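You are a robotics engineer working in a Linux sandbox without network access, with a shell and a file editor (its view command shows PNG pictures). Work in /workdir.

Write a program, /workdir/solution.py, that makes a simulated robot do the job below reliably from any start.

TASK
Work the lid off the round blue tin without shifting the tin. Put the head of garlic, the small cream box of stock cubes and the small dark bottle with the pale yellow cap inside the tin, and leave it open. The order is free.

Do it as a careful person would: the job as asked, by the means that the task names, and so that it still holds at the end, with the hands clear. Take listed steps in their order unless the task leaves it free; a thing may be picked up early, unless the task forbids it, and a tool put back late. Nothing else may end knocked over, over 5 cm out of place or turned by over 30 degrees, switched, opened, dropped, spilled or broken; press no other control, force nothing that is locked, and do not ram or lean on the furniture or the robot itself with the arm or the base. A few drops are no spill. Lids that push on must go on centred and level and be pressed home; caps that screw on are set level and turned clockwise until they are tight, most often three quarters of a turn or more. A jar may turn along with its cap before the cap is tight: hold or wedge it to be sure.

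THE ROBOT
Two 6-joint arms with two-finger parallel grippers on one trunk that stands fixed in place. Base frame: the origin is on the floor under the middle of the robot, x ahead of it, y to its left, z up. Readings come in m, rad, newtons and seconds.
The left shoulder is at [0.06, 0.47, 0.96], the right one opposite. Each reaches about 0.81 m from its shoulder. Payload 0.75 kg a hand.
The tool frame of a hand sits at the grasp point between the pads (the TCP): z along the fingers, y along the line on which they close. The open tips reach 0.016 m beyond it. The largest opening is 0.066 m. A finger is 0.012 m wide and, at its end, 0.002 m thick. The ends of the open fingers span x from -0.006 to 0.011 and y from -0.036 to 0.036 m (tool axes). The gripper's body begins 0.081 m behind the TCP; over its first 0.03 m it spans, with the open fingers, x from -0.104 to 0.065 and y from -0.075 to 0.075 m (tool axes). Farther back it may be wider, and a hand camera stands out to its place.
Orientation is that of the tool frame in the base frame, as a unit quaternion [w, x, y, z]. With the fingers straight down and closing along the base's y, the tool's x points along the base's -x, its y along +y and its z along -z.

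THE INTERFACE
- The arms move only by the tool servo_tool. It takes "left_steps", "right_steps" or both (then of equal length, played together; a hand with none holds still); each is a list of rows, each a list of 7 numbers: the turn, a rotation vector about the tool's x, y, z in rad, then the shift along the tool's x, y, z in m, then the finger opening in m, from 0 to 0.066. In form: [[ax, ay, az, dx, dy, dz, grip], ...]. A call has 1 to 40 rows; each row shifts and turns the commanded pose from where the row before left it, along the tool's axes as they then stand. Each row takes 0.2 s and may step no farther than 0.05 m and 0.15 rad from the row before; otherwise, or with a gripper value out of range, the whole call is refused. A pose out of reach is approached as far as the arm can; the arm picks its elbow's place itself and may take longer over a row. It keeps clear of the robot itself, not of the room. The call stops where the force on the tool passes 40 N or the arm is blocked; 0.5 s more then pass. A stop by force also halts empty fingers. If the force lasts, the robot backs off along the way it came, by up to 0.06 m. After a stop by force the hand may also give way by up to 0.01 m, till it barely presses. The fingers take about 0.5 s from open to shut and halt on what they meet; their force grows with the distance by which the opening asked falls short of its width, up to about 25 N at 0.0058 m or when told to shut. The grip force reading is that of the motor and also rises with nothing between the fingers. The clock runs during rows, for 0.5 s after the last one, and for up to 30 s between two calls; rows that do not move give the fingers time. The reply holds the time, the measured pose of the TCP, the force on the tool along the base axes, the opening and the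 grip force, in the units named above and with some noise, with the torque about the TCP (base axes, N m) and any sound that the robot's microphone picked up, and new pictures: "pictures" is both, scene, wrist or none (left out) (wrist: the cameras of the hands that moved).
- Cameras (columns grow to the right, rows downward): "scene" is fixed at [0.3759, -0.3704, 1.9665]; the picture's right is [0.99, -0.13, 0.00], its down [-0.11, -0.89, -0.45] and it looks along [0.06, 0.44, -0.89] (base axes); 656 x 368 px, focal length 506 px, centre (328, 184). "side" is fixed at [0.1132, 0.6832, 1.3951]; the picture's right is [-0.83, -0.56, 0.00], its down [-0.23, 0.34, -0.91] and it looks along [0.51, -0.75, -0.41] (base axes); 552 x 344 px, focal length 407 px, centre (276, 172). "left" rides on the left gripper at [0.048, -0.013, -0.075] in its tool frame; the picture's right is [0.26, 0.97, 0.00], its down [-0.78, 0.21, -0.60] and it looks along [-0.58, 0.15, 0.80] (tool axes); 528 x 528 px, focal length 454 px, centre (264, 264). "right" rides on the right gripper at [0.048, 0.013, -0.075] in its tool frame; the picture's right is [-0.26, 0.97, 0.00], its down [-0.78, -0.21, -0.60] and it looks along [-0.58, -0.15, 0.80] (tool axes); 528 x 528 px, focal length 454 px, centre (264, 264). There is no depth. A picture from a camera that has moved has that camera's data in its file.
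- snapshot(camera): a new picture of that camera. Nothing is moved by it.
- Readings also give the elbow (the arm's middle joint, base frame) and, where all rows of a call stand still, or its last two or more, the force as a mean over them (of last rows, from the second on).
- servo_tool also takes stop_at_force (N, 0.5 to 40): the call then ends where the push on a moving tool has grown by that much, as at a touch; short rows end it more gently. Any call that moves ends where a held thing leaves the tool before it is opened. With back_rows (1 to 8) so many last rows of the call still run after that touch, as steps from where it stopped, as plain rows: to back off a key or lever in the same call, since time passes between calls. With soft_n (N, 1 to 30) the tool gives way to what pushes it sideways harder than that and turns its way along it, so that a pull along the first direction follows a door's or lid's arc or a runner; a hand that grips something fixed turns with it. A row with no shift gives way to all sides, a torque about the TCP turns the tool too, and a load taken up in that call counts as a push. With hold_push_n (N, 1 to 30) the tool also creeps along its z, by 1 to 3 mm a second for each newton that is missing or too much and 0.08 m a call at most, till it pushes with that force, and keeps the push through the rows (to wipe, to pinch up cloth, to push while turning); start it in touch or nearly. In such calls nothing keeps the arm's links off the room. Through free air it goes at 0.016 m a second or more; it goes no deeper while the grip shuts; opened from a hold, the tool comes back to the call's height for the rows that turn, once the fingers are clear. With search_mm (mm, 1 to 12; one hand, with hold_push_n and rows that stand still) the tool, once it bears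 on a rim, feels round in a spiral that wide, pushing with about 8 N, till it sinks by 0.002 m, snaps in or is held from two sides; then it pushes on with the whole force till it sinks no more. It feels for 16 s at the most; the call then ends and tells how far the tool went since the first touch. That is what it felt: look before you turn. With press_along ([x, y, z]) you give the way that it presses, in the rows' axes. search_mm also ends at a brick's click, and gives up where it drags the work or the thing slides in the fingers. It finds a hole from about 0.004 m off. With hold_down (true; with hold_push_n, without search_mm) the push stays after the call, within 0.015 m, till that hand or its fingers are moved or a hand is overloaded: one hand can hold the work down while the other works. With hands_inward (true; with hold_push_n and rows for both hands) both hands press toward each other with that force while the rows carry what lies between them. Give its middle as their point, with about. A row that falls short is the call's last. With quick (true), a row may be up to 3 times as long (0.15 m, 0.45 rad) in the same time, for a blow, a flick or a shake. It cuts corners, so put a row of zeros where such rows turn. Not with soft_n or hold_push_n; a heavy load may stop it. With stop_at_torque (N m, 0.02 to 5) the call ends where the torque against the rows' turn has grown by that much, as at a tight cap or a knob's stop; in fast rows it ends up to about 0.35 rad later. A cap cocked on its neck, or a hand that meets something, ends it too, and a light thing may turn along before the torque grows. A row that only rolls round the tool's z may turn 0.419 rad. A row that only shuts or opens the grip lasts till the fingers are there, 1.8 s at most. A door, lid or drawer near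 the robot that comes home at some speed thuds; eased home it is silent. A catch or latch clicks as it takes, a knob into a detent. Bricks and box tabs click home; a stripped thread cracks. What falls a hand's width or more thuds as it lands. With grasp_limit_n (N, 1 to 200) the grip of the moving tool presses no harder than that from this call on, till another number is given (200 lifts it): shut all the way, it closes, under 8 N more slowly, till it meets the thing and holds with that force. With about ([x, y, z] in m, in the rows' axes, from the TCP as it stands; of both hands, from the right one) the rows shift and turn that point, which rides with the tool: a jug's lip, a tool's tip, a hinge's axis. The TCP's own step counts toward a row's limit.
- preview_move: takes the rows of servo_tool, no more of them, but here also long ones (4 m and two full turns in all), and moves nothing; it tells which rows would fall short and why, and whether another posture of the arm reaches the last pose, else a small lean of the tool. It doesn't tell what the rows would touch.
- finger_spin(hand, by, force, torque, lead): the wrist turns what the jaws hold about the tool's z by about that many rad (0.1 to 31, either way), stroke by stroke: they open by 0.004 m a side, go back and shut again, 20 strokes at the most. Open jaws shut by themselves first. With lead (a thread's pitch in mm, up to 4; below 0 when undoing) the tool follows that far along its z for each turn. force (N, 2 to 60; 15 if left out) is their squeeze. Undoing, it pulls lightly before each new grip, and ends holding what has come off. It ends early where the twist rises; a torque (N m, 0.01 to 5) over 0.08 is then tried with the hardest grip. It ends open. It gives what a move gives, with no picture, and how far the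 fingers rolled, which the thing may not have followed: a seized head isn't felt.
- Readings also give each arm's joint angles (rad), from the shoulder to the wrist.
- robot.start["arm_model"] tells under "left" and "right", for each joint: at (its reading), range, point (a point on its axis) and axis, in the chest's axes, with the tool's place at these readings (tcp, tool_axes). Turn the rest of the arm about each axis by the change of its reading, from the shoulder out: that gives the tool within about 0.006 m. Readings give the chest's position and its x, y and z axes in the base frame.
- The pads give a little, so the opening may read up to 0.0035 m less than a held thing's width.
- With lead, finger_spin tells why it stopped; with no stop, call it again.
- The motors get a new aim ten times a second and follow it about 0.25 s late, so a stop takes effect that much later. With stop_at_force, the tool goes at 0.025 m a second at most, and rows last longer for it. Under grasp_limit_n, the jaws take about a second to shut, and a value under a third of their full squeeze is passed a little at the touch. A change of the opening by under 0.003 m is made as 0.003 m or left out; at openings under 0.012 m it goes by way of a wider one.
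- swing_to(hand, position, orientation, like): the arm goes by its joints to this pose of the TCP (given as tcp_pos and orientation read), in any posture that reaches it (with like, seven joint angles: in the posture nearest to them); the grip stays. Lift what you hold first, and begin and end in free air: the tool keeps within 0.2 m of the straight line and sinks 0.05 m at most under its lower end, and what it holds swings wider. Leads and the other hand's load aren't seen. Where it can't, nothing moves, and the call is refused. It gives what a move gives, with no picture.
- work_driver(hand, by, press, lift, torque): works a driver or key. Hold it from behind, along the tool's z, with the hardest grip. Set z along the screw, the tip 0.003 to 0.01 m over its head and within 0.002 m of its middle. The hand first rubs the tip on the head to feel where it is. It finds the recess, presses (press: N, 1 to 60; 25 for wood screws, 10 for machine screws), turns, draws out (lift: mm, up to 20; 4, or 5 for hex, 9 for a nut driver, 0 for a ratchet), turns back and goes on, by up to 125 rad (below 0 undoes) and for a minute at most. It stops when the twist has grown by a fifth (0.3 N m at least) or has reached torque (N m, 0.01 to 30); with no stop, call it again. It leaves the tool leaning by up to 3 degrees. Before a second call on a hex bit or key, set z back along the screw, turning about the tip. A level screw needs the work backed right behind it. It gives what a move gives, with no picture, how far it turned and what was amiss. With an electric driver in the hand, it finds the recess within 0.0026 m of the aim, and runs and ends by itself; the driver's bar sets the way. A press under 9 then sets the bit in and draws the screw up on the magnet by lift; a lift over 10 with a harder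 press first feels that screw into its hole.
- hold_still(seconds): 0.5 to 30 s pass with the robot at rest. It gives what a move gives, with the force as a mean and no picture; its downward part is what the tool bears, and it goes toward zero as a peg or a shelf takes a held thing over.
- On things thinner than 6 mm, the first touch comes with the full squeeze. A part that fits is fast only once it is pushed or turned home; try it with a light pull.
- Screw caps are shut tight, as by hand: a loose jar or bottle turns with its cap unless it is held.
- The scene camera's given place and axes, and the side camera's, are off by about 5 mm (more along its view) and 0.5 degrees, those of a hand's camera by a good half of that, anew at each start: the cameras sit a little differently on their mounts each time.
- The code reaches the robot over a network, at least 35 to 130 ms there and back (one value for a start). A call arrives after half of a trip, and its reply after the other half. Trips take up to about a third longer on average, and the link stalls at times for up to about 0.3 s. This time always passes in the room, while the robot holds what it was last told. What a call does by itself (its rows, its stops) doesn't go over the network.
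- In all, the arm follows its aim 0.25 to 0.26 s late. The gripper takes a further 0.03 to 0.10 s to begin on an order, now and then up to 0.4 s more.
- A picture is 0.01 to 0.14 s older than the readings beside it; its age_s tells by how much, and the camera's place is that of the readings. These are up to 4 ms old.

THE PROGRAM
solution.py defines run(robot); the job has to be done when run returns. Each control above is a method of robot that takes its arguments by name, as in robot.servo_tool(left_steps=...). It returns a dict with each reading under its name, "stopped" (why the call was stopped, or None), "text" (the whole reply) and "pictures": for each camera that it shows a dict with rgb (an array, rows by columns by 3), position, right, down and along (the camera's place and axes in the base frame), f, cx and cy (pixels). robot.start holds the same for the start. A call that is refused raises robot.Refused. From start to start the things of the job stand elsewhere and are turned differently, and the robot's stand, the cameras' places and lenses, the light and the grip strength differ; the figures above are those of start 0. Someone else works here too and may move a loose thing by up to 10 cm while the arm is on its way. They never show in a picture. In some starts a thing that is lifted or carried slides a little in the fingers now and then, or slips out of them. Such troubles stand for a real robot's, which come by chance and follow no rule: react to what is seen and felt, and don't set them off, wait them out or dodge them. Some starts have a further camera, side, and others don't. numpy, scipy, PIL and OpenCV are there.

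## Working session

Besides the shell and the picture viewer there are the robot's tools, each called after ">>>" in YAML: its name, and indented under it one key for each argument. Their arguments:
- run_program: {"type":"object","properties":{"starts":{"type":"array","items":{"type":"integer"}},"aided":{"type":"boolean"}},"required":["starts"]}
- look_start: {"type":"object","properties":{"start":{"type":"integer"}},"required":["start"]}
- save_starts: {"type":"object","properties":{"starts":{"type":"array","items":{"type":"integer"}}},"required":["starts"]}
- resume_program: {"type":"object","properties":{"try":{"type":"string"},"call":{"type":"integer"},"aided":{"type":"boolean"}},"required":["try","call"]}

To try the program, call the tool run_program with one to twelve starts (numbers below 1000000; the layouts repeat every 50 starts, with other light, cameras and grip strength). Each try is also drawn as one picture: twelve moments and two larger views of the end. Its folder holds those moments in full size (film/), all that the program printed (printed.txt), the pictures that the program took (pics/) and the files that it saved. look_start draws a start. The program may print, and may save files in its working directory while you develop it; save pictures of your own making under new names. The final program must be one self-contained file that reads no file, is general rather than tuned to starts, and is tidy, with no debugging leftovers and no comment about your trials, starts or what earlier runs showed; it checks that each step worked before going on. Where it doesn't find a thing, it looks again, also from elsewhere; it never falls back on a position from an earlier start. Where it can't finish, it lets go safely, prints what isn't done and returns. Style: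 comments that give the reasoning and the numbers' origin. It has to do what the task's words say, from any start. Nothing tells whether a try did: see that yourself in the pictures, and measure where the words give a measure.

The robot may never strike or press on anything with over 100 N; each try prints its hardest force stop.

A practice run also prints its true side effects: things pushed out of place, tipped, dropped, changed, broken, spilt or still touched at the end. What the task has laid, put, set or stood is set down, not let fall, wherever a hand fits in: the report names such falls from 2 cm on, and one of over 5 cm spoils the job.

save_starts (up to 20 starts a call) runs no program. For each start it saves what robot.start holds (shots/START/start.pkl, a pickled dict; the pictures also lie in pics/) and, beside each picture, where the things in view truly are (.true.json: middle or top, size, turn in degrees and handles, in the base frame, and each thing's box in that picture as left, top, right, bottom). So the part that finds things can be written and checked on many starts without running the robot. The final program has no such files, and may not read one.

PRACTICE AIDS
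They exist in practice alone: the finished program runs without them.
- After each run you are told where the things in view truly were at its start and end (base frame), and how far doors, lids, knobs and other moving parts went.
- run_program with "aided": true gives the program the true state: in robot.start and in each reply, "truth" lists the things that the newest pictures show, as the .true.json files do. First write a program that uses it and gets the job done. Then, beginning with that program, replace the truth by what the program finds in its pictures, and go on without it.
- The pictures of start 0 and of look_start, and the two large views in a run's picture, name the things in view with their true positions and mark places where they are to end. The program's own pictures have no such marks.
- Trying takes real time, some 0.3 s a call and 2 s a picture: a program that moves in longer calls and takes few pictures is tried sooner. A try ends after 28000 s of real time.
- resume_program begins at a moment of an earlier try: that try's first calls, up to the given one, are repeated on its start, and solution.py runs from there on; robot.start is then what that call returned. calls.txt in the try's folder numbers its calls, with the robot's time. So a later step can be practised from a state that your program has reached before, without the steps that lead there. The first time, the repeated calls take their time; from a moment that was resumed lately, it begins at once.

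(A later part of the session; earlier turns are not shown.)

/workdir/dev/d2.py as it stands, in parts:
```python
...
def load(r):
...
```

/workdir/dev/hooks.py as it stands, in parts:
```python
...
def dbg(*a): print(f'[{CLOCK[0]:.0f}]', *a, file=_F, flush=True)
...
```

>>> run_program:
  starts: [1,2,3,6,7,9,11,12,14,17]
  aided: true

```text
start 1: the program ran to its end; ended at 194 s after 147 calls; force stops 0; side effects: none; picture: runs/012_start1/film.png
truly, at the start (base frame, m): biscuit tin middle [0.44, 0.08, 0.952], turned -90.0 degrees; bottle of vanilla essence middle [0.662, 0.217, 0.965], turned -179.0 degrees; head of garlic middle [0.357, -0.103, 0.933], turned 124.0 degrees; box of stock cubes middle [0.425, 0.311, 0.935], turned 15.0 degrees; lid middle [0.44, 0.08, 0.998], turned -90.0 degrees; rice cooker lever middle [0.483, -0.312, 0.974], slid to -0.0 (shut 0.0, open 0.016); rice cooker lid middle [0.64, -0.29, 1.135], turned -90.0 degrees; rice cooker pot middle [0.64, -0.29, 1.033], turned -90.0 degrees; rice cooker middle [0.634, -0.291, 1.005], turned -82.0 degrees
truly, at the end (base frame, m): biscuit tin middle [0.438, 0.079, 0.952], turned -90.0 degrees; bottle of vanilla essence middle [0.496, 0.082, 0.969], turned 173.0 degrees; head of garlic middle [0.424, 0.053, 0.937], turned 127.0 degrees; box of stock cubes middle [0.428, 0.113, 0.939], turned -56.0 degrees; lid middle [0.488, 0.564, 0.93], turned -31.0 degrees; rice cooker lever middle [0.483, -0.312, 0.974], slid to -0.0 (shut 0.0, open 0.016); rice cooker lid middle [0.64, -0.29, 1.135], turned -90.0 degrees
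truly, parts that move: rice cooker lever slides from 0 (shut) to 16 (open) mm: -0 at the start, -0 to -0 on the way, -0 at the end; third counter drawer slides from 0 (shut) to 370 (open) mm: 0 at the start, 0 to 0 on the way, 0 at the end; fourth counter drawer slides from 0 (shut) to 370 (open) mm: 0 at the start, 0 to 0 on the way, 0 at the end
tin [-2. -1. -0.] 0.0193 lid down 2.4 0.019
LOST box of stock cubes 0.0 0.0 [71.5]

start 2: the program ran to its end; ended at 191 s after 139 calls; force stops 13, the hardest at 40 N; side effects: biscuit tin was pushed out of place; picture: runs/012_start2/film.png
truly, at the start (base frame, m): biscuit tin middle [0.44, -0.12, 0.952], turned -90.0 degrees; bottle of vanilla essence middle [0.672, 0.048, 0.965], turned -104.0 degrees; head of garlic middle [0.32, -0.269, 0.933], turned 56.0 degrees; box of stock cubes middle [0.349, 0.181, 0.935], turned -135.0 degrees; lid middle [0.44, -0.12, 0.998], turned -90.0 degrees
truly, at the end (base frame, m): biscuit tin middle [0.462, -0.038, 0.952], turned -88.0 degrees; bottle of vanilla essence middle [0.648, -0.02, 0.929], turned 61.0 degrees; head of garlic middle [0.409, -0.164, 0.933], turned 62.0 degrees; box of stock cubes middle [0.432, -0.069, 0.939], turned 122.0 degrees; tin of peas middle [0.77, 0.105, 0.952], turned -75.0 degrees; cumin jar middle [0.68, -0.08, 0.955], turned -75.0 degrees; jar of annatto paste middle [0.779, 0.03, 0.952], turned -76.0 degrees; jug of lemonade middle [0.743, 0.24, 0.995], turned 110.0 degrees; bottle of chilli sauce middle [0.79, -0.04, 0.985], turned -75.0 degrees; jar of instant coffee middle [0.76, -0.1, 0.972], turned -75.0 degrees; jar of honey middle [0.68, -0.16, 0.962], turned -75.0 degrees; rice cooker lever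 middle [0.483, -0.512, 0.974], slid to -0.0 (shut 0.0, open 0.016); bottle of soy sauce middle [0.76, -0.21, 1.027], turned -75.0 degrees; rice cooker lid middle [0.64, -0.49, 1.135], turned -90.0 degrees; lid middle [0.485, 0.378, 0.93], turned -43.0 degrees; rice cooker pot middle [0.64, -0.49, 1.033], turned -90.0 degrees
truly, parts that move: rice cooker lever slides from 0 (shut) to 16 (open) mm: -0 at the start, -0 to -0 on the way, -0 at the end; third counter drawer slides from 0 (shut) to 370 (open) mm: 0 at the start, 0 to 0 on the way, 0 at the end; second counter drawer slides from 0 (shut) to 370 (open) mm: 0 at the start, 0 to 0 on the way, 0 at the end
e
STOP 38.4 servo_tool stopped in row 3 (left hand): the force on the tool passed its limit at 40 N (the readings are from after the stop); the commanded pose is now the measured one
tin [-2.  2. -0.] 0.0201 lid down 4.8 0.0199
STOP 73.4 servo_tool stopped in row 5 (left hand): the held thing left the tool; the commanded pose is now the measured one
LOST box of stock cubes 0.0292 0.0095 [73.4]
MOVED before near look box of stock cubes [71. 49.  0.]
STOP 112.5 servo_tool stopped in row 3 (left hand): the force on the tool passed its limit at 40 N (the readings are from after the stop); the commanded pose is now the measured one
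STOP 117.9 servo_tool stopped in row 2 (left hand): the force on the tool passed its limit at 40 N (the readings are from after the stop); the commanded pose is now the measured one
STOP 121.0 servo_tool stopped in row 2 (left hand): the force on the tool passed its limit at 40 N (the readings are from after the stop); the commanded pose is now the measured one
STOP 122.1 servo_tool stopped in row 3 (left hand): the force on the tool passed its limit at 40 N (the readings are from after the stop); the commanded pose is now the measured one
STOP 123.3 servo_tool stopped in row 3 (left hand): the force on the tool passed its limit at 40 N (the readings are from after the stop); the commanded pose is now the measured one
STOP 126.9 servo_tool stopped in row 9 (left hand): the force on the tool passed its limit at 40 N (the readings are from after the stop); the commanded pose is now the measured one
STOP 183.6 servo_tool stopped in row 2 (left hand): the force on the tool passed its limit at 40 N (the readings are from after the stop); the commanded pose is now the measured one
STOP 187.6 servo_tool stopped in row 10 (left hand): the force on the tool passed its limit at 40 N (the readings are from after the stop); the commanded pose is now the measured one
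STOP 188.7 servo_tool stopped in row 3 (left hand): the force on the tool passed its limit at 40 N (the readings are from after the stop); the commanded pose is now the measured one
LOST bottle of vanilla essence 0.0219 0.0219 [188.7]
STOP 190.9 servo_tool stopped in row 3 (left hand): the force on the tool passed its limit at 40 N (the readings are from after the stop); the commanded pose is now the measured one
Not done: tilted {'name': 'bottle of vanilla essence', 'centre': [0.648, -0.02, 0.929], 'size': [0.038, 0.038, 0.11], 'yaw': 61.0, 'tilt': 90, 'foot_top_z': [0.905, 0.953]}

start 3: the program ran to its end; ended at 181 s after 134 calls; force stops 3, the hardest at 40 N; side effects: none; picture: runs/012_start3/film.png
truly, at the start (base frame, m): biscuit tin middle [0.49, -0.07, 0.952], turned -90.0 degrees; bottle of vanilla essence middle [0.659, 0.102, 0.965], turned 124.0 degrees; head of garlic middle [0.371, -0.268, 0.933], turned -132.0 degrees; box of stock cubes middle [0.587, 0.183, 0.935], turned 137.0 degrees; lid middle [0.49, -0.07, 0.998], turned -90.0 degrees
truly, at the end (base frame, m): biscuit tin middle [0.489, -0.067, 0.952], turned -90.0 degrees; bottle of vanilla essence middle [0.547, -0.069, 0.969], turned 125.0 degrees; head of garlic middle [0.463, -0.114, 0.937], turned -121.0 degrees; box of stock cubes middle [0.477, -0.039, 0.939], turned 118.0 degrees; rice cooker lever middle [0.533, -0.462, 0.974], slid to -0.0 (shut 0.0, open 0.016); lid middle [0.53, 0.426, 0.93], turned -45.0 degrees; rice cooker lid middle [0.69, -0.44, 1.135], turned -90.0 degrees
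truly, parts that move: rice cooker lever slides from 0 (shut) to 16 (open) mm: -0 at the start, -0 to -0 on the way, -0 at the end; third counter drawer slides from 0 (shut) to 370 (open) mm: 0 at the start, 0 to 0 on the way, 0 at the end; fourth counter drawer slides from 0 (shut) to 370 (open) mm: 0 at the start, 0 to 0 on the way, 0 at the end
tin [-1.  1. -0.] 0.0203 lid down 8.1 0.0203
BLOCKED [-0.   0.8 10.1] [ 0.  0. 85.]
STOP 84.0 servo_tool stopped in row 2 (left hand): the force on the tool passed its limit at 40 N (the readings are from after the stop); the commanded pose is now the measured one
STOP 85.1 servo_tool stopped in row 2 (left hand): the force on the tool passed its limit at 40 N (the readings are from after the stop); the commanded pose is now the measured one
STOP 160.2 servo_tool stopped in row 3 (left hand): the force on the tool passed its limit at 40 N (the readings are from after the stop); the commanded pose is now the measured one

start 6: the program ran to its end; ended at 216 s after 151 calls; force stops 11, the hardest at 40 N; side effects: none; picture: runs/012_start6/film.png
truly, at the start (base frame, m): biscuit tin middle [0.44, -0.07, 0.952], turned -90.0 degrees; bottle of vanilla essence middle [0.618, 0.073, 0.965], turned 58.0 degrees; head of garlic middle [0.394, -0.297, 0.933], turned 177.0 degrees; box of stock cubes middle [0.368, 0.167, 0.935], turned 32.0 degrees; lid middle [0.44, -0.07, 0.998], turned -90.0 degrees; rice cooker lever middle [0.483, -0.462, 0.974], slid to -0.0 (shut 0.0, open 0.016)
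truly, at the end (base frame, m): biscuit tin middle [0.439, -0.071, 0.952], turned -90.0 degrees; bottle of vanilla essence middle [0.496, -0.073, 0.969], turned 48.0 degrees; head of garlic middle [0.415, -0.116, 0.937], turned 178.0 degrees; box of stock cubes middle [0.427, -0.043, 0.939], turned -55.0 degrees; rice cooker lever middle [0.483, -0.462, 0.974], slid to -0.0 (shut 0.0, open 0.016); lid middle [0.477, 0.42, 0.93], turned -40.0 degrees; rice cooker lid middle [0.64, -0.44, 1.135], turned -90.0 degrees; rice cooker pot middle [0.64, -0.44, 1.033], turned -90.0 degrees; rice cooker middle [0.634, -0.441, 1.005], turned -82.0 degrees
truly, parts that move: rice cooker lever slides from 0 (shut) to 16 (open) mm: -0 at the start, -0 to -0 on the way, -0 at the end; third counter drawer slides from 0 (shut) to 370 (open) mm: 0 at the start, 0 to 0 on the way, 0 at the end
tin [-1. -1. -0.] 0.0197 lid down 6.1 0.0187
STOP 92.6 servo_tool stopped in row 2 (left hand): the force on the tool passed its limit at 40 N (the readings are from after the stop); the commanded pose is now the measured one
STOP 95.1 servo_tool stopped in row 3 (left hand): the force on the tool passed its limit at 40 N (the readings are from after the stop); the commanded pose is now the measured one
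STOP 96.3 servo_tool stopped in row 2 (left hand): the force on the tool passed its limit at 40 N (the readings are from after the stop); the commanded pose is now the measured one
STOP 97.4 servo_tool stopped in row 3 (left hand): the force on the tool passed its limit at 40 N (the readings are from after the stop); the commanded pose is now the measured one
STOP 98.7 servo_tool stopped in row 3 (left hand): the force on the tool passed its limit at 40 N (the readings are from after the stop); the commanded pose is now the measured one
STOP 102.9 servo_tool stopped in row 9 (left hand): the force on the tool passed its limit at 40 N (the readings are from after the stop); the commanded pose is now the measured one
STOP 168.8 servo_tool stopped in row 3 (left hand): the force on the tool passed its limit at 40 N (the readings are from after the stop); the commanded pose is now the measured one
LOST bottle of vanilla essence 0.0214 0.0214 [168.8]
STOP 196.3 servo_tool stopped in row 2 (left hand): the force on the tool passed its limit at 40 N (the readings are from after the stop); the commanded pose is now the measured one
STOP 197.5 servo_tool stopped in row 3 (left hand): the force on the tool passed its limit at 40 N (the readings are from after the stop); the commanded pose is now the measured one
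STOP 198.9 servo_tool stopped in row 3 (left hand): the force on the tool passed its limit at 40 N (the readings are from after the stop); the commanded pose is now the measured one
STOP 208.3 servo_tool stopped in row 11 (left hand): the force on the tool passed its limit at 40 N (the readings are from after the stop); the commanded pose is now the measured one

start 7: the program ran to its end; ended at 212 s after 144 calls; force stops 5, the hardest at 40 N; side effects: none; picture: runs/012_start7/film.png
truly, at the start (base frame, m): biscuit tin middle [0.44, 0.08, 0.952], turned -90.0 degrees; bottle of vanilla essence middle [0.626, 0.262, 0.965], turned -84.0 degrees; head of garlic middle [0.356, -0.215, 0.933], turned 6.0 degrees; box of stock cubes middle [0.405, 0.231, 0.935], turned 71.0 degrees; lid middle [0.44, 0.08, 0.998], turned -90.0 degrees; rice cooker lever middle [0.483, -0.312, 0.974], slid to -0.0 (shut 0.0, open 0.016); rice cooker lid middle [0.64, -0.29, 1.135], turned -90.0 degrees; rice cooker pot middle [0.64, -0.29, 1.033], turned -90.0 degrees; rice cooker middle [0.634, -0.291, 1.005], turned -82.0 degrees
truly, at the end (base frame, m): biscuit tin middle [0.44, 0.08, 0.952], turned -90.0 degrees; bottle of vanilla essence middle [0.486, 0.079, 0.969], turned -113.0 degrees; head of garlic middle [0.426, 0.054, 0.937], turned 4.0 degrees; box of stock cubes middle [0.422, 0.118, 0.939], turned 114.0 degrees; lid middle [0.484, 0.579, 0.93], turned -29.0 degrees; rice cooker lever middle [0.483, -0.312, 0.974], slid to -0.0 (shut 0.0, open 0.016); rice cooker lid middle [0.64, -0.29, 1.135], turned -90.0 degrees
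truly, parts that move: rice cooker lever slides from 0 (shut) to 16 (open) mm: -0 at the start, -0 to -0 on the way, -0 at the end; third counter drawer slides from 0 (shut) to 370 (open) mm: 0 at the start, 0 to 0 on the way, 0 at the end; fourth counter drawer slides from 0 (shut) to 370 (open) mm: 0 at the start, 0 to 0 on the way, 0 at the end
tin [ 0.  2. -0.] 0.0201 lid down 6.8 0.0201
STOP 77.6 servo_tool stopped in row 5 (left hand): the held thing left the tool; the commanded pose is now the measured one
LOST box of stock cubes 0.0289 0.0034 [77.6]
STOP 148.9 servo_tool stopped in row 2 (right hand): the force on the tool passed its limit at 40 N (the readings are from after the stop); the commanded pose is now the measured one
STOP 150.2 servo_tool stopped in row 4 (right hand): the force on the tool passed its limit at 40 N (the readings are from after the stop); the commanded pose is now the measured one
STOP 158.9 servo_tool stopped in row 2 (right hand): the force on the tool passed its limit at 40 N (the readings are from after the stop); the commanded pose is now the measured one
STOP 160.1 servo_tool stopped in row 3 (right hand): the force on the tool passed its limit at 40 N (the readings are from after the stop); the commanded pose is now the measured one
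STOP 162.7 servo_tool stopped in row 4 (right hand): the force on the tool passed its limit at 40 N (the readings are from after the stop); the commanded pose is now the measured one

start 9: the program ran to its end; ended at 187 s after 141 calls; force stops 0; side effects: none; picture: runs/012_start9/film.png
truly, at the start (base frame, m): biscuit tin middle [0.44, -0.07, 0.952], turned -90.0 degrees; bottle of vanilla essence middle [0.646, 0.113, 0.965], turned -108.0 degrees; head of garlic middle [0.312, -0.258, 0.933], turned -65.0 degrees; box of stock cubes middle [0.432, 0.25, 0.935], turned 43.0 degrees; lid middle [0.44, -0.07, 0.998], turned -90.0 degrees
truly, at the end (base frame, m): biscuit tin middle [0.438, -0.069, 0.952], turned -90.0 degrees; bottle of vanilla essence middle [0.497, -0.068, 0.969], turned -127.0 degrees; head of garlic middle [0.412, -0.119, 0.937], turned -63.0 degrees; box of stock cubes middle [0.427, -0.042, 0.939], turned -66.0 degrees; rice cooker lever middle [0.483, -0.462, 0.974], slid to -0.0 (shut 0.0, open 0.016); lid middle [0.481, 0.436, 0.93], turned -41.0 degrees; rice cooker lid middle [0.64, -0.44, 1.135], turned -90.0 degrees; rice cooker pot middle [0.64, -0.44, 1.033], turned -90.0 degrees; rice cooker middle [0.634, -0.441, 1.005], turned -82.0 degrees
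truly, parts that move: third counter drawer slides from 0 (shut) to 370 (open) mm: 0 at the start, 0 to 0 on the way, 0 at the end; rice cooker lever slides from 0 (shut) to 16 (open) mm: -0 at the start, -0 to -0 on the way, -0 at the end; fourth counter drawer slides from 0 (shut) to 370 (open) mm: 0 at the start, 0 to 0 on the way, 0 at the end
tin [-2.  1. -0.] 0.0201 lid down 4.8 0.0201

start 11: the program ran to its end; ended at 194 s after 129 calls; force stops 10, the hardest at 40 N; side effects: none; picture: runs/012_start11/film.png
truly, at the start (base frame, m): biscuit tin middle [0.44, -0.02, 0.952], turned -90.0 degrees; bottle of vanilla essence middle [0.58, 0.045, 0.965], turned 30.0 degrees; head of garlic middle [0.317, -0.218, 0.933], turned -178.0 degrees; box of stock cubes middle [0.434, 0.112, 0.935], turned 179.0 degrees; lid middle [0.44, -0.02, 0.998], turned -90.0 degrees; rice cooker lever middle [0.483, -0.412, 0.974], slid to -0.0 (shut 0.0, open 0.016); rice cooker lid middle [0.64, -0.39, 1.135], turned -90.0 degrees; rice cooker pot middle [0.64, -0.39, 1.033], turned -90.0 degrees; rice cooker middle [0.634, -0.391, 1.005], turned -82.0 degrees; jar of honey middle [0.68, -0.06, 0.962], turned -75.0 degrees
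truly, at the end (base frame, m): biscuit tin middle [0.443, -0.025, 0.952], turned -90.0 degrees; bottle of vanilla essence middle [0.607, -0.003, 0.929], turned 60.0 degrees; head of garlic middle [0.419, -0.056, 0.937], turned -175.0 degrees; box of stock cubes middle [0.427, 0.017, 0.939], turned -60.0 degrees; rice cooker lever middle [0.483, -0.412, 0.974], slid to -0.0 (shut 0.0, open 0.016); lid middle [0.495, 0.501, 0.93], turned -31.0 degrees; rice cooker lid middle [0.64, -0.39, 1.135], turned -90.0 degrees; rice cooker pot middle [0.64, -0.39, 1.033], turned -90.0 degrees; rice cooker middle [0.634, -0.391, 1.005], turned -82.0 degrees
truly, parts that move: rice cooker lever slides from 0 (shut) to 16 (open) mm: -0 at the start, -0 to -0 on the way, -0 at the end; third counter drawer slides from 0 (shut) to 370 (open) mm: 0 at the start, 0 to 0 on the way, 0 at the end; second counter drawer slides from 0 (shut) to 370 (open) mm: 0 at the start, 0 to 0 on the way, 0 at the end; first counter drawer slides from 0 (shut) to 370 (open) mm: 0 at the start, 0 to 0 on the way, 0 at the end
tin [ 0.  0. -0.] 0.0199 lid down 6.2 0.0199
STOP 76.6 servo_tool stopped in row 8 (left hand): the held thing left the tool; the commanded pose is now the measured one
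LOST box of stock cubes 0.0343 0.0148 [76.6]
STOP 85.5 servo_tool stopped in row 21 (left hand): the force on the tool passed its limit at 40 N (the readings are from after the stop); the commanded pose is now the measured one
STOP 108.1 servo_tool stopped in row 2 (left hand): the force on the tool passed its limit at 40 N (the readings are from after the stop); the commanded pose is now the measured one
STOP 115.8 servo_tool stopped in row 2 (left hand): the force on the tool passed its limit at 40 N (the readings are from after the stop); the commanded pose is now the measured one
STOP 117.3 servo_tool stopped in row 2 (left hand): the force on the tool passed its limit at 40 N (the readings are from after the stop); the commanded pose is now the measured one
STOP 119.8 servo_tool stopped in row 2 (left hand): the force on the tool passed its limit at 40 N (the readings are from after the stop); the commanded pose is now the measured one
STOP 159.8 servo_tool stopped in row 2 (right hand): the force on the tool passed its limit at 40 N (the readings are from after the stop); the commanded pose is now the measured one
STOP 161.0 servo_tool stopped in row 2 (right hand): the force on the tool passed its limit at 40 N (the readings are from after the stop); the commanded pose is now the measured one
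STOP 162.4 servo_tool stopped in row 2 (right hand): the force on the tool passed its limit at 40 N (the readings are from after the stop); the commanded pose is now the measured one
STOP 167.1 servo_tool stopped in row 11 (right hand): the force on the tool passed its limit at 40 N (the readings are from after the stop); the commanded pose is now the measured one
STOP 188.3 servo_tool stopped in row 3 (left hand): the force on the tool passed its limit at 40 N (the readings are from after the stop); the commanded pose is now the measured one
LOST bottle of vanilla essence 0.025 0.0207 [188.3]
Not done: tilted {'name': 'bottle of vanilla essence', 'centre': [0.607, -0.003, 0.929], 'size': [0.038, 0.038, 0.11], 'yaw': 60.0, 'tilt': 90, 'foot_top_z': [0.903, 0.955]}

start 12: the program ran to its end; ended at 184 s after 137 calls; force stops 0; side effects: head of garlic was let fall 2 cm into its place; picture: runs/012_start12/film.png
truly, at the start (base frame, m): biscuit tin middle [0.49, -0.02, 0.952], turned -90.0 degrees; bottle of vanilla essence middle [0.635, 0.167, 0.965], turned -96.0 degrees; head of garlic middle [0.407, -0.273, 0.933], turned 102.0 degrees; box of stock cubes middle [0.512, 0.271, 0.935], turned -152.0 degrees; rice cooker lever middle [0.533, -0.412, 0.974], slid to -0.0 (shut 0.0, open 0.016); lid middle [0.49, -0.02, 0.998], turned -90.0 degrees; rice cooker lid middle [0.69, -0.39, 1.135], turned -90.0 degrees; rice cooker pot middle [0.69, -0.39, 1.033], turned -90.0 degrees; rice cooker middle [0.684, -0.391, 1.005], turned -82.0 degrees
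truly, at the end (base frame, m): biscuit tin middle [0.489, -0.02, 0.952], turned -90.0 degrees; bottle of vanilla essence middle [0.545, -0.021, 0.969], turned -100.0 degrees; head of garlic middle [0.469, -0.055, 0.937], turned 135.0 degrees; box of stock cubes middle [0.476, 0.006, 0.939], turned 110.0 degrees; rice cooker lever middle [0.533, -0.412, 0.974], slid to -0.0 (shut 0.0, open 0.016); lid middle [0.53, 0.485, 0.93], turned -41.0 degrees; rice cooker lid middle [0.69, -0.39, 1.135], turned -90.0 degrees
truly, parts that move: rice cooker lever slides from 0 (shut) to 16 (open) mm: -0 at the start, -0 to -0 on the way, -0 at the end; third counter drawer slides from 0 (shut) to 370 (open) mm: 0 at the start, 0 to 0 on the way, 0 at the end
tin [-1.  0. -0.] 0.0204 lid down 5.9 0.0204

start 14: the program ran to its end; ended at 227 s after 163 calls; force stops 0; side effects: none; picture: runs/012_start14/film.png
truly, at the start (base frame, m): biscuit tin middle [0.44, -0.02, 0.952], turned -90.0 degrees; bottle of vanilla essence middle [0.667, 0.101, 0.965], turned -84.0 degrees; head of garlic middle [0.382, -0.221, 0.933], turned -27.0 degrees; box of stock cubes middle [0.498, 0.196, 0.935], turned 147.0 degrees; rice cooker lever middle [0.483, -0.412, 0.974], slid to -0.0 (shut 0.0, open 0.016); rice cooker lid middle [0.64, -0.39, 1.135], turned -90.0 degrees; rice cooker pot middle [0.64, -0.39, 1.033], turned -90.0 degrees; rice cooker middle [0.634, -0.391, 1.005], turned -82.0 degrees
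truly, at the end (base frame, m): biscuit tin middle [0.439, -0.021, 0.952], turned -90.0 degrees; bottle of vanilla essence middle [0.493, -0.021, 0.969], turned -91.0 degrees; head of garlic middle [0.417, -0.058, 0.937], turned -18.0 degrees; box of stock cubes middle [0.423, 0.022, 0.939], turned 117.0 degrees; lid middle [0.484, 0.472, 0.93], turned -40.0 degrees; rice cooker lever middle [0.483, -0.412, 0.974], slid to -0.0 (shut 0.0, open 0.016); rice cooker lid middle [0.64, -0.39, 1.135], turned -90.0 degrees; rice cooker pot middle [0.64, -0.39, 1.033], turned -90.0 degrees; rice cooker middle [0.634, -0.391, 1.005], turned -82.0 degrees
truly, parts that move: rice cooker lever slides from 0 (shut) to 16 (open) mm: -0 at the start, -0 to -0 on the way, -0 at the end; third counter drawer slides from 0 (shut) to 370 (open) mm: 0 at the start, 0 to 0 on the way, 0 at the end; second counter drawer slides from 0 (shut) to 370 (open) mm: 0 at the start, 0 to 0 on the way, 0 at the end; first counter drawer slides from 0 (shut) to 370 (open) mm: 0 at the start, 0 to 0 on the way, 0 at the end; fourth counter drawer slides from 0 (shut) to 370 (open) mm: 0 at the start, 0 to 0 on the way, 0 at the end
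tin [-1. -1. -0.] 0.02 lid down 5.2 0.0198
LOST box of stock cubes 0.0 0.0 [74.4]
STOP 94.3 servo_tool stopped in row 5 (left hand): the held thing left the tool; the commanded pose is now the measured one
LOST box of stock cubes 0.0293 0.0143 [94.3]

start 17: the program ran to its end; ended at 184 s after 135 calls; force stops 3, the hardest at 40 N; side effects: none; picture: runs/012_start17/film.png
truly, at the start (base frame, m): biscuit tin middle [0.44, -0.02, 0.952], turned -90.0 degrees; bottle of vanilla essence middle [0.61, 0.023, 0.965], turned 176.0 degrees; head of garlic middle [0.466, -0.165, 0.933], turned -116.0 degrees; box of stock cubes middle [0.531, 0.217, 0.935], turned -1.0 degrees; lid middle [0.44, -0.02, 0.998], turned -90.0 degrees
truly, at the end (base frame, m): biscuit tin middle [0.44, -0.021, 0.952], turned -90.0 degrees; bottle of vanilla essence middle [0.495, -0.025, 0.969], turned -176.0 degrees; head of garlic middle [0.406, -0.067, 0.937], turned -126.0 degrees; box of stock cubes middle [0.427, 0.007, 0.939], turned -63.0 degrees; rice cooker lever middle [0.483, -0.412, 0.974], slid to -0.0 (shut 0.0, open 0.016); lid middle [0.481, 0.464, 0.93], turned -37.0 degrees; rice cooker lid middle [0.64, -0.39, 1.135], turned -90.0 degrees; rice cooker pot middle [0.64, -0.39, 1.033], turned -90.0 degrees; rice cooker middle [0.634, -0.391, 1.005], turned -82.0 degrees
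truly, parts that move: rice cooker lever slides from 0 (shut) to 16 (open) mm: -0 at the start, -0 to -0 on the way, -0 at the end; third counter drawer slides from 0 (shut) to 370 (open) mm: 0 at the start, 0 to 0 on the way, 0 at the end
tin [ 0. -1. -0.] 0.0199 lid down 5.0 0.0199
STOP 89.5 servo_tool stopped in row 3 (left hand): the force on the tool passed its limit at 40 N (the readings are from after the stop); the commanded pose is now the measured one
STOP 90.8 servo_tool stopped in row 2 (left hand): the force on the tool passed its limit at 40 N (the readings are from after the stop); the commanded pose is now the measured one
STOP 157.4 servo_tool stopped in row 2 (left hand): the force on the tool passed its limit at 40 N (the readings are from after the stop); the commanded pose is now the measured one
```

```bash
cd /workdir; head -c 600 runs/012_start6/calls.txt; echo; python - <<'EOF'
import re,glob,numpy as np
for s in (2,3,6,7,11,17):
    L=open(f'runs/012_start{s}/dbg.txt').read().split('\n'); o=[]
    for i,l in enumerate(L):
        if 'STOP' in l and 'force' in l:
            n=next(x for x in L[i+1:] if ' go ' in x); m=re.search(r'go (\w) \[(.*?)\] tilt (\d+) err \[(.*?)\]',n)
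            p=np.array(m[2].split(),float)/1000; e=np.array(m[4].split(),float)/1000; p=p+e; t=np.radians(float(m[3])); sh=np.array([.06,.47 if m[1]=='l' else -.47,.96])
            d=p-sh; span=np.hypot(np.hypot(d[0],d[1])-.2*np.sin(t),d[2]+.2*np.cos(t)); o.append(f'{l.split()[0]}{span:.3f}')
    print(s,' '.join(o))
EOF
grep -h PUT runs/012_start{1,9,12,14}/dbg.txt | cut -c1-170
```

```text
1 1.1 s swing_to
2 3.3 s swing_to
3 3.5 s snapshot
4 7.8 s servo_tool
5 7.9 s snapshot
6 11.0 s servo_tool
7 11.1 s snapshot
8 13.2 s servo_tool
9 13.3 s snapshot
10 15.5 s servo_tool
11 15.7 s snapshot
12 18.6 s servo_tool
13 20.4 s servo_tool
14 20.5 s snapshot
15 22.6 s servo_tool
16 22.7 s snapshot
17 25.0 s servo_tool
18 25.1 s snapshot
19 28.0 s servo_tool
20 28.1 s snapshot
21 30.0 s servo_tool
22 30.1 s snapshot
23 32.4 s servo_tool
24 33.4 s servo_tool
25 34.4 s servo_tool
26 34.6 s snapshot
27 36.4 s servo_tool
28 37.5 s servo_tool
29 38.5 s servo_tool
30 40.0 s servo_tool
31 43.0 s 
2 [27]0.589 [37]0.594 [38]0.594 [112]0.601 [118]0.595 [121]0.600 [122]0.598 [123]0.597 [127]0.597 [184]0.596 [188]0.600 [189]0.596 [191]0.587
3 [84]0.591 [85]0.590 [160]0.587
6 [93]0.597 [95]0.597 [96]0.598 [97]0.596 [99]0.593 [103]0.595 [169]0.594 [196]0.592 [198]0.586 [199]0.584 [208]0.594
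7 [149]0.598 [150]0.595 [159]0.598 [160]0.594 [163]0.595
11 [86]0.416 [108]0.565 [116]0.551 [117]0.551 [120]0.550 [160]0.558 [161]0.558 [162]0.561 [167]0.600 [188]0.593
17 [90]0.589 [91]0.586 [157]0.587
[113] PUT box of w 0.0293 0.0293 gaps [35.8 18.6  0. ] slid [ 4.5  0.6 10.5] down 10.2 fell 0.0 tilt 0 off [ 1.9  3.1 -0. ]
[149] PUT head o w 0.0451 0.0451 gaps [16.2  4.7 10. ] slid [ 0.5  2.1 -1.3] down -0.6 fell 11.0 tilt 0 off [  0.5   1.6 -10.9]
[190] PUT bottle w 0.0203 0.0203 gaps [71.6 19.1  0. ] slid [ 4.7 -0.9  0.7] down 3.1 fell 0.0 tilt 0 off [1. 2. 0.]
[100] PUT box of w 0.0291 0.0291 gaps [35.  10.2  0. ] slid [-2.3 -0.8 -0.7] down 0.1 fell 0.0 tilt 0 off [ 0.9 -1.9 -0. ]
[140] PUT head o w 0.0463 0.0463 gaps [16.7 16.7  0. ] slid [ 0.6 -1.  -1.5] down -2.2 fell 0.0 tilt 26 off [-0.5 -1.4 -1.9]
[182] PUT bottle w 0.0209 0.0209 gaps [92.1 20.6  0. ] slid [ 0.4 -0.2  0.6] down 1.3 fell 0.0 tilt 0 off [ 2.  2. -0.]
[98] PUT box of w 0.0289 0.0292 gaps [35.  13.4  0. ] slid [-2.9 -0.  -0.3] down -2.0 fell 0.0 tilt 0 off [-0.1 -3.9 -0. ]
[137] PUT head o w 0.0448 0.0437 gaps [15.5  7.2  0. ] slid [ 0.1 -1.  -2.7] down 20.5 fell 25.0 tilt 26 off [ 1.   3.1 -2.1]
[179] PUT bottle w 0.0207 0.0207 gaps [75.8 22.1  0. ] slid [-1.1  1.  -0.6] down -1.5 fell 0.0 tilt 0 off [ 0. -1. -0.]
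[137] PUT box of w 0.0293 0.0293 gaps [35.8 15.3  0. ] slid [4.3 0.3 1.1] down 1.4 fell 0.0 tilt 0 off [ 1.6  2.1 -0. ]
[180] PUT head o w 0.0453 0.0442 gaps [16.2 17.9  0. ] slid [ 1.3 -0.2 -0.9] down -3.6 fell 1.0 tilt 26 off [-1.   0.1 -2. ]
[222] PUT bottle w 0.0207 0.0207 gaps [74.5 22.5  0. ] slid [ 2.2 -0.5 -2.2] down 0.1 fell 0.0 tilt 0 off [-2. -1. -0.]
```

```bash
cd /workdir; python - <<'EOF'
import pickle
for s in (1,2,7,14):
    L=pickle.load(open(f'runs/012_start{s}/log.pkl','rb')); print('start',s)
    for i,e in enumerate(L):
        o=e['T'].get('box of stock cubes')
        if o and 11<=i<=20: print('  ',i,e['cam'][0],round(e['clock']),o['centre'],o['yaw'],o['tilt'],e['last']['left_tcp_pos'],e['last']['left_width'])
EOF
```

```text
start 1
   11 s 41 [0.425, 0.311, 0.935] 15.0 0 [0.4364, 0.0734, 1.095] 0.0193
   12 s 56 [0.425, 0.311, 0.935] 15.0 0 [0.4863, 0.5788, 1.0095] 0.0659
   13 l 59 [0.425, 0.311, 0.935] 15.0 0 [0.3622, 0.315, 1.1036] 0.0659
   14 l 63 [0.425, 0.311, 0.935] 15.0 0 [0.4, 0.2997, 1.0295] 0.0659
   15 l 72 [0.465, 0.394, 0.935] 19.0 0 [0.4256, 0.3113, 1.0736] 0.0
   16 l 72 [0.465, 0.394, 0.935] 19.0 0 [0.4256, 0.3113, 1.0736] 0.0
   17 s 75 [0.465, 0.394, 0.935] 19.0 0 [0.2744, 0.5158, 1.1681] 0.0659
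   18 l 77 [0.465, 0.394, 0.935] 19.0 0 [0.4042, 0.3853, 1.1021] 0.0659
   19 l 83 [0.465, 0.394, 0.935] 19.0 0 [0.4427, 0.3823, 1.0361] 0.0659
   20 l 91 [0.464, 0.39, 1.053] 19.0 0 [0.4646, 0.3885, 1.0767] 0.0293
start 2
   11 s 38 [0.349, 0.181, 0.935] -135.0 0 [0.4356, -0.1181, 1.0362] 0.0201
   12 s 54 [0.349, 0.181, 0.935] -135.0 0 [0.4796, 0.381, 1.0136] 0.066
   13 l 58 [0.349, 0.181, 0.935] -135.0 0 [0.2946, 0.2119, 1.1111] 0.066
   14 l 64 [0.349, 0.181, 0.935] -135.0 0 [0.3101, 0.1389, 1.0125] 0.066
   15 l 73 [0.349, 0.181, 0.935] -136.0 0 [0.3432, 0.1755, 1.0281] 0.0095
   16 l 73 [0.349, 0.181, 0.935] -136.0 0 [0.3432, 0.1755, 1.0281] 0.0095
   17 s 78 [0.349, 0.181, 0.935] -136.0 0 [0.2737, 0.5213, 1.1694] 0.0658
   18 l 81 [0.349, 0.181, 0.935] -136.0 0 [0.2942, 0.21, 1.1048] 0.0658
   19 l 88 [0.42, 0.23, 0.935] -137.0 0 [0.3081, 0.1398, 1.0106] 0.0658
   20 s 88 [0.42, 0.23, 0.935] -137.0 0 [0.3081, 0.1398, 1.0106] 0.0658
start 7
   11 s 41 [0.405, 0.231, 0.935] 71.0 0 [0.4377, 0.087, 1.0943] 0.0201
   12 s 60 [0.405, 0.231, 0.935] 71.0 0 [0.4822, 0.5795, 1.007] 0.0661
   13 l 63 [0.405, 0.231, 0.935] 71.0 0 [0.347, 0.2497, 1.1047] 0.0661
   14 l 69 [0.405, 0.231, 0.935] 71.0 0 [0.4109, 0.248, 1.0308] 0.0661
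   15 l 78 [0.404, 0.231, 0.935] 71.0 0 [0.4043, 0.2279, 1.0208] 0.0034
   16 l 78 [0.404, 0.231, 0.935] 71.0 0 [0.4043, 0.2279, 1.0208] 0.0034
   17 s 86 [0.404, 0.231, 0.935] 71.0 0 [0.2684, 0.5201, 1.1656] 0.0657
   18 l 89 [0.404, 0.231, 0.935] 71.0 0 [0.3433, 0.2537, 1.1051] 0.0657
   19 l 94 [0.404, 0.231, 0.935] 71.0 0 [0.4102, 0.2477, 1.0315] 0.0657
   20 l 101 [0.405, 0.231, 1.054] 71.0 0 [0.4043, 0.2286, 1.0748] 0.0289
start 14
   11 s 43 [0.498, 0.196, 0.935] 147.0 0 [0.4188, -0.0098, 1.1009] 0.02
   12 s 58 [0.498, 0.196, 0.935] 147.0 0 [0.4816, 0.4786, 1.0184] 0.0658
   13 l 61 [0.498, 0.196, 0.935] 147.0 0 [0.4381, 0.2086, 1.1035] 0.0658
   14 l 64 [0.498, 0.196, 0.935] 147.0 0 [0.4824, 0.2009, 1.0349] 0.0658
   15 l 74 [0.545, 0.139, 0.935] 145.0 0 [0.4995, 0.1864, 1.0836] 0.0
   16 l 74 [0.545, 0.139, 0.935] 145.0 0 [0.4995, 0.1864, 1.0836] 0.0
   17 s 80 [0.545, 0.139, 0.935] 145.0 0 [0.2708, 0.5111, 1.1715] 0.066
   18 l 83 [0.545, 0.139, 0.935] 145.0 0 [0.4716, 0.1615, 1.0999] 0.066
   19 l 86 [0.545, 0.139, 0.935] 145.0 0 [0.5232, 0.149, 1.0334] 0.066
   20 l 94 [0.546, 0.136, 0.935] 143.0 0 [0.5414, 0.1326, 1.0254] 0.0143
```

```bash
cd /workdir && ls && wc -l src/*.py dev/*.py && cat dev/build.sh && cat src/a_head.py
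```

```text
dbg.txt
dev
pics
runs
shots
solution.py
src
start0
   63 src/a_head.py
  193 src/b_arm.py
   72 src/c_things.py
  206 src/c_vision.py
  126 src/d_plan.py
  194 src/e_job.py
   44 dev/d2.py
   16 dev/data.py
   43 dev/hooks.py
   97 dev/lib0.py
   13 dev/ml.py
   21 dev/mont.py
    8 dev/mp.py
    7 dev/t1.py
   30 dev/t10.py
   21 dev/t11.py
   25 dev/t12.py
   20 dev/t13.py
   26 dev/t14.py
   10 dev/t15.py
   20 dev/t2.py
   22 dev/t3.py
   17 dev/t4.py
   40 dev/t5.py
   17 dev/t6.py
   17 dev/t7.py
   12 dev/t8.py
    7 dev/t9.py
  117 dev/vis.py
   49 dev/x_lid.py
 1553 total
#!/bin/bash
cd /workdir
cat src/a_head.py src/b_arm.py src/c_vision.py src/c_things.py src/d_plan.py src/e_job.py > solution.py
[ "$1" = final ] || cat dev/hooks.py >> solution.py
(cd /tmp && python -c "exec(open('/workdir/solution.py').read())") && wc -l solution.py
"""Open the round blue tin and put the garlic, the stock cubes and the small bottle into it."""

import cv2
import numpy as np
from scipy.optimize import least_squares
from scipy.spatial.transform import Rotation

# Sizes in metres, measured on the counter and on the things themselves.
COUNTER = 0.91
TIN_RADIUS, RIM, TIN_FLOOR = 0.098, 0.995, 0.914
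LID_RADIUS, LID_TOP, LID_SKIRT = 0.1003, 0.995, 0.014
KNOB, KNOB_WIDTH = 1.010, 0.020
OPEN = 0.066
UP = np.array([0.0, 0.0, 1.0])


class GiveUp(Exception):
    """A step cannot be done; the text says why."""


def turn(vector):
    """The rotation matrix of a rotation vector, or of each in an array of them."""
    vector = np.array(vector, float)
    return Rotation.from_rotvec(vector.reshape(-1, 3)).as_matrix().reshape(vector.shape + (3,))


def turn_between(a, b):
    """The rotation vector, in base axes, that takes orientation a to b."""
    return Rotation.from_matrix(b @ a.T).as_rotvec()


def about(axis, angle):
    """Turns about a base axis (0, 1, 2 for x, y, z) by one angle or by an array of them."""
    return turn(np.multiply.outer(angle, np.eye(3)[axis]))


def tool_axes(heading, tilt, roll=0.0):
    """Fingers down but swung forward by tilt toward heading; unrolled, the camera is behind."""
    return about(2, heading) @ about(1, np.pi - tilt) @ about(2, roll)


def level(angle):
    return np.array([np.cos(angle), np.sin(angle), 0.0])


def at_height(point, z):
    return np.array([point[0], point[1], z])


def apart(a, b):
    """Distance as seen from above."""
    return np.linalg.norm(np.asarray(a)[..., :2] - np.asarray(b)[..., :2], axis=-1)


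def ramp(x, low, high):
    return np.clip((x - low) / (high - low), 0.0, 1.0)


def grid(*values):
    """All combinations of the values, as one flat array for each."""
    return [v.ravel() for v in np.meshgrid(*values, indexing="ij")]
```

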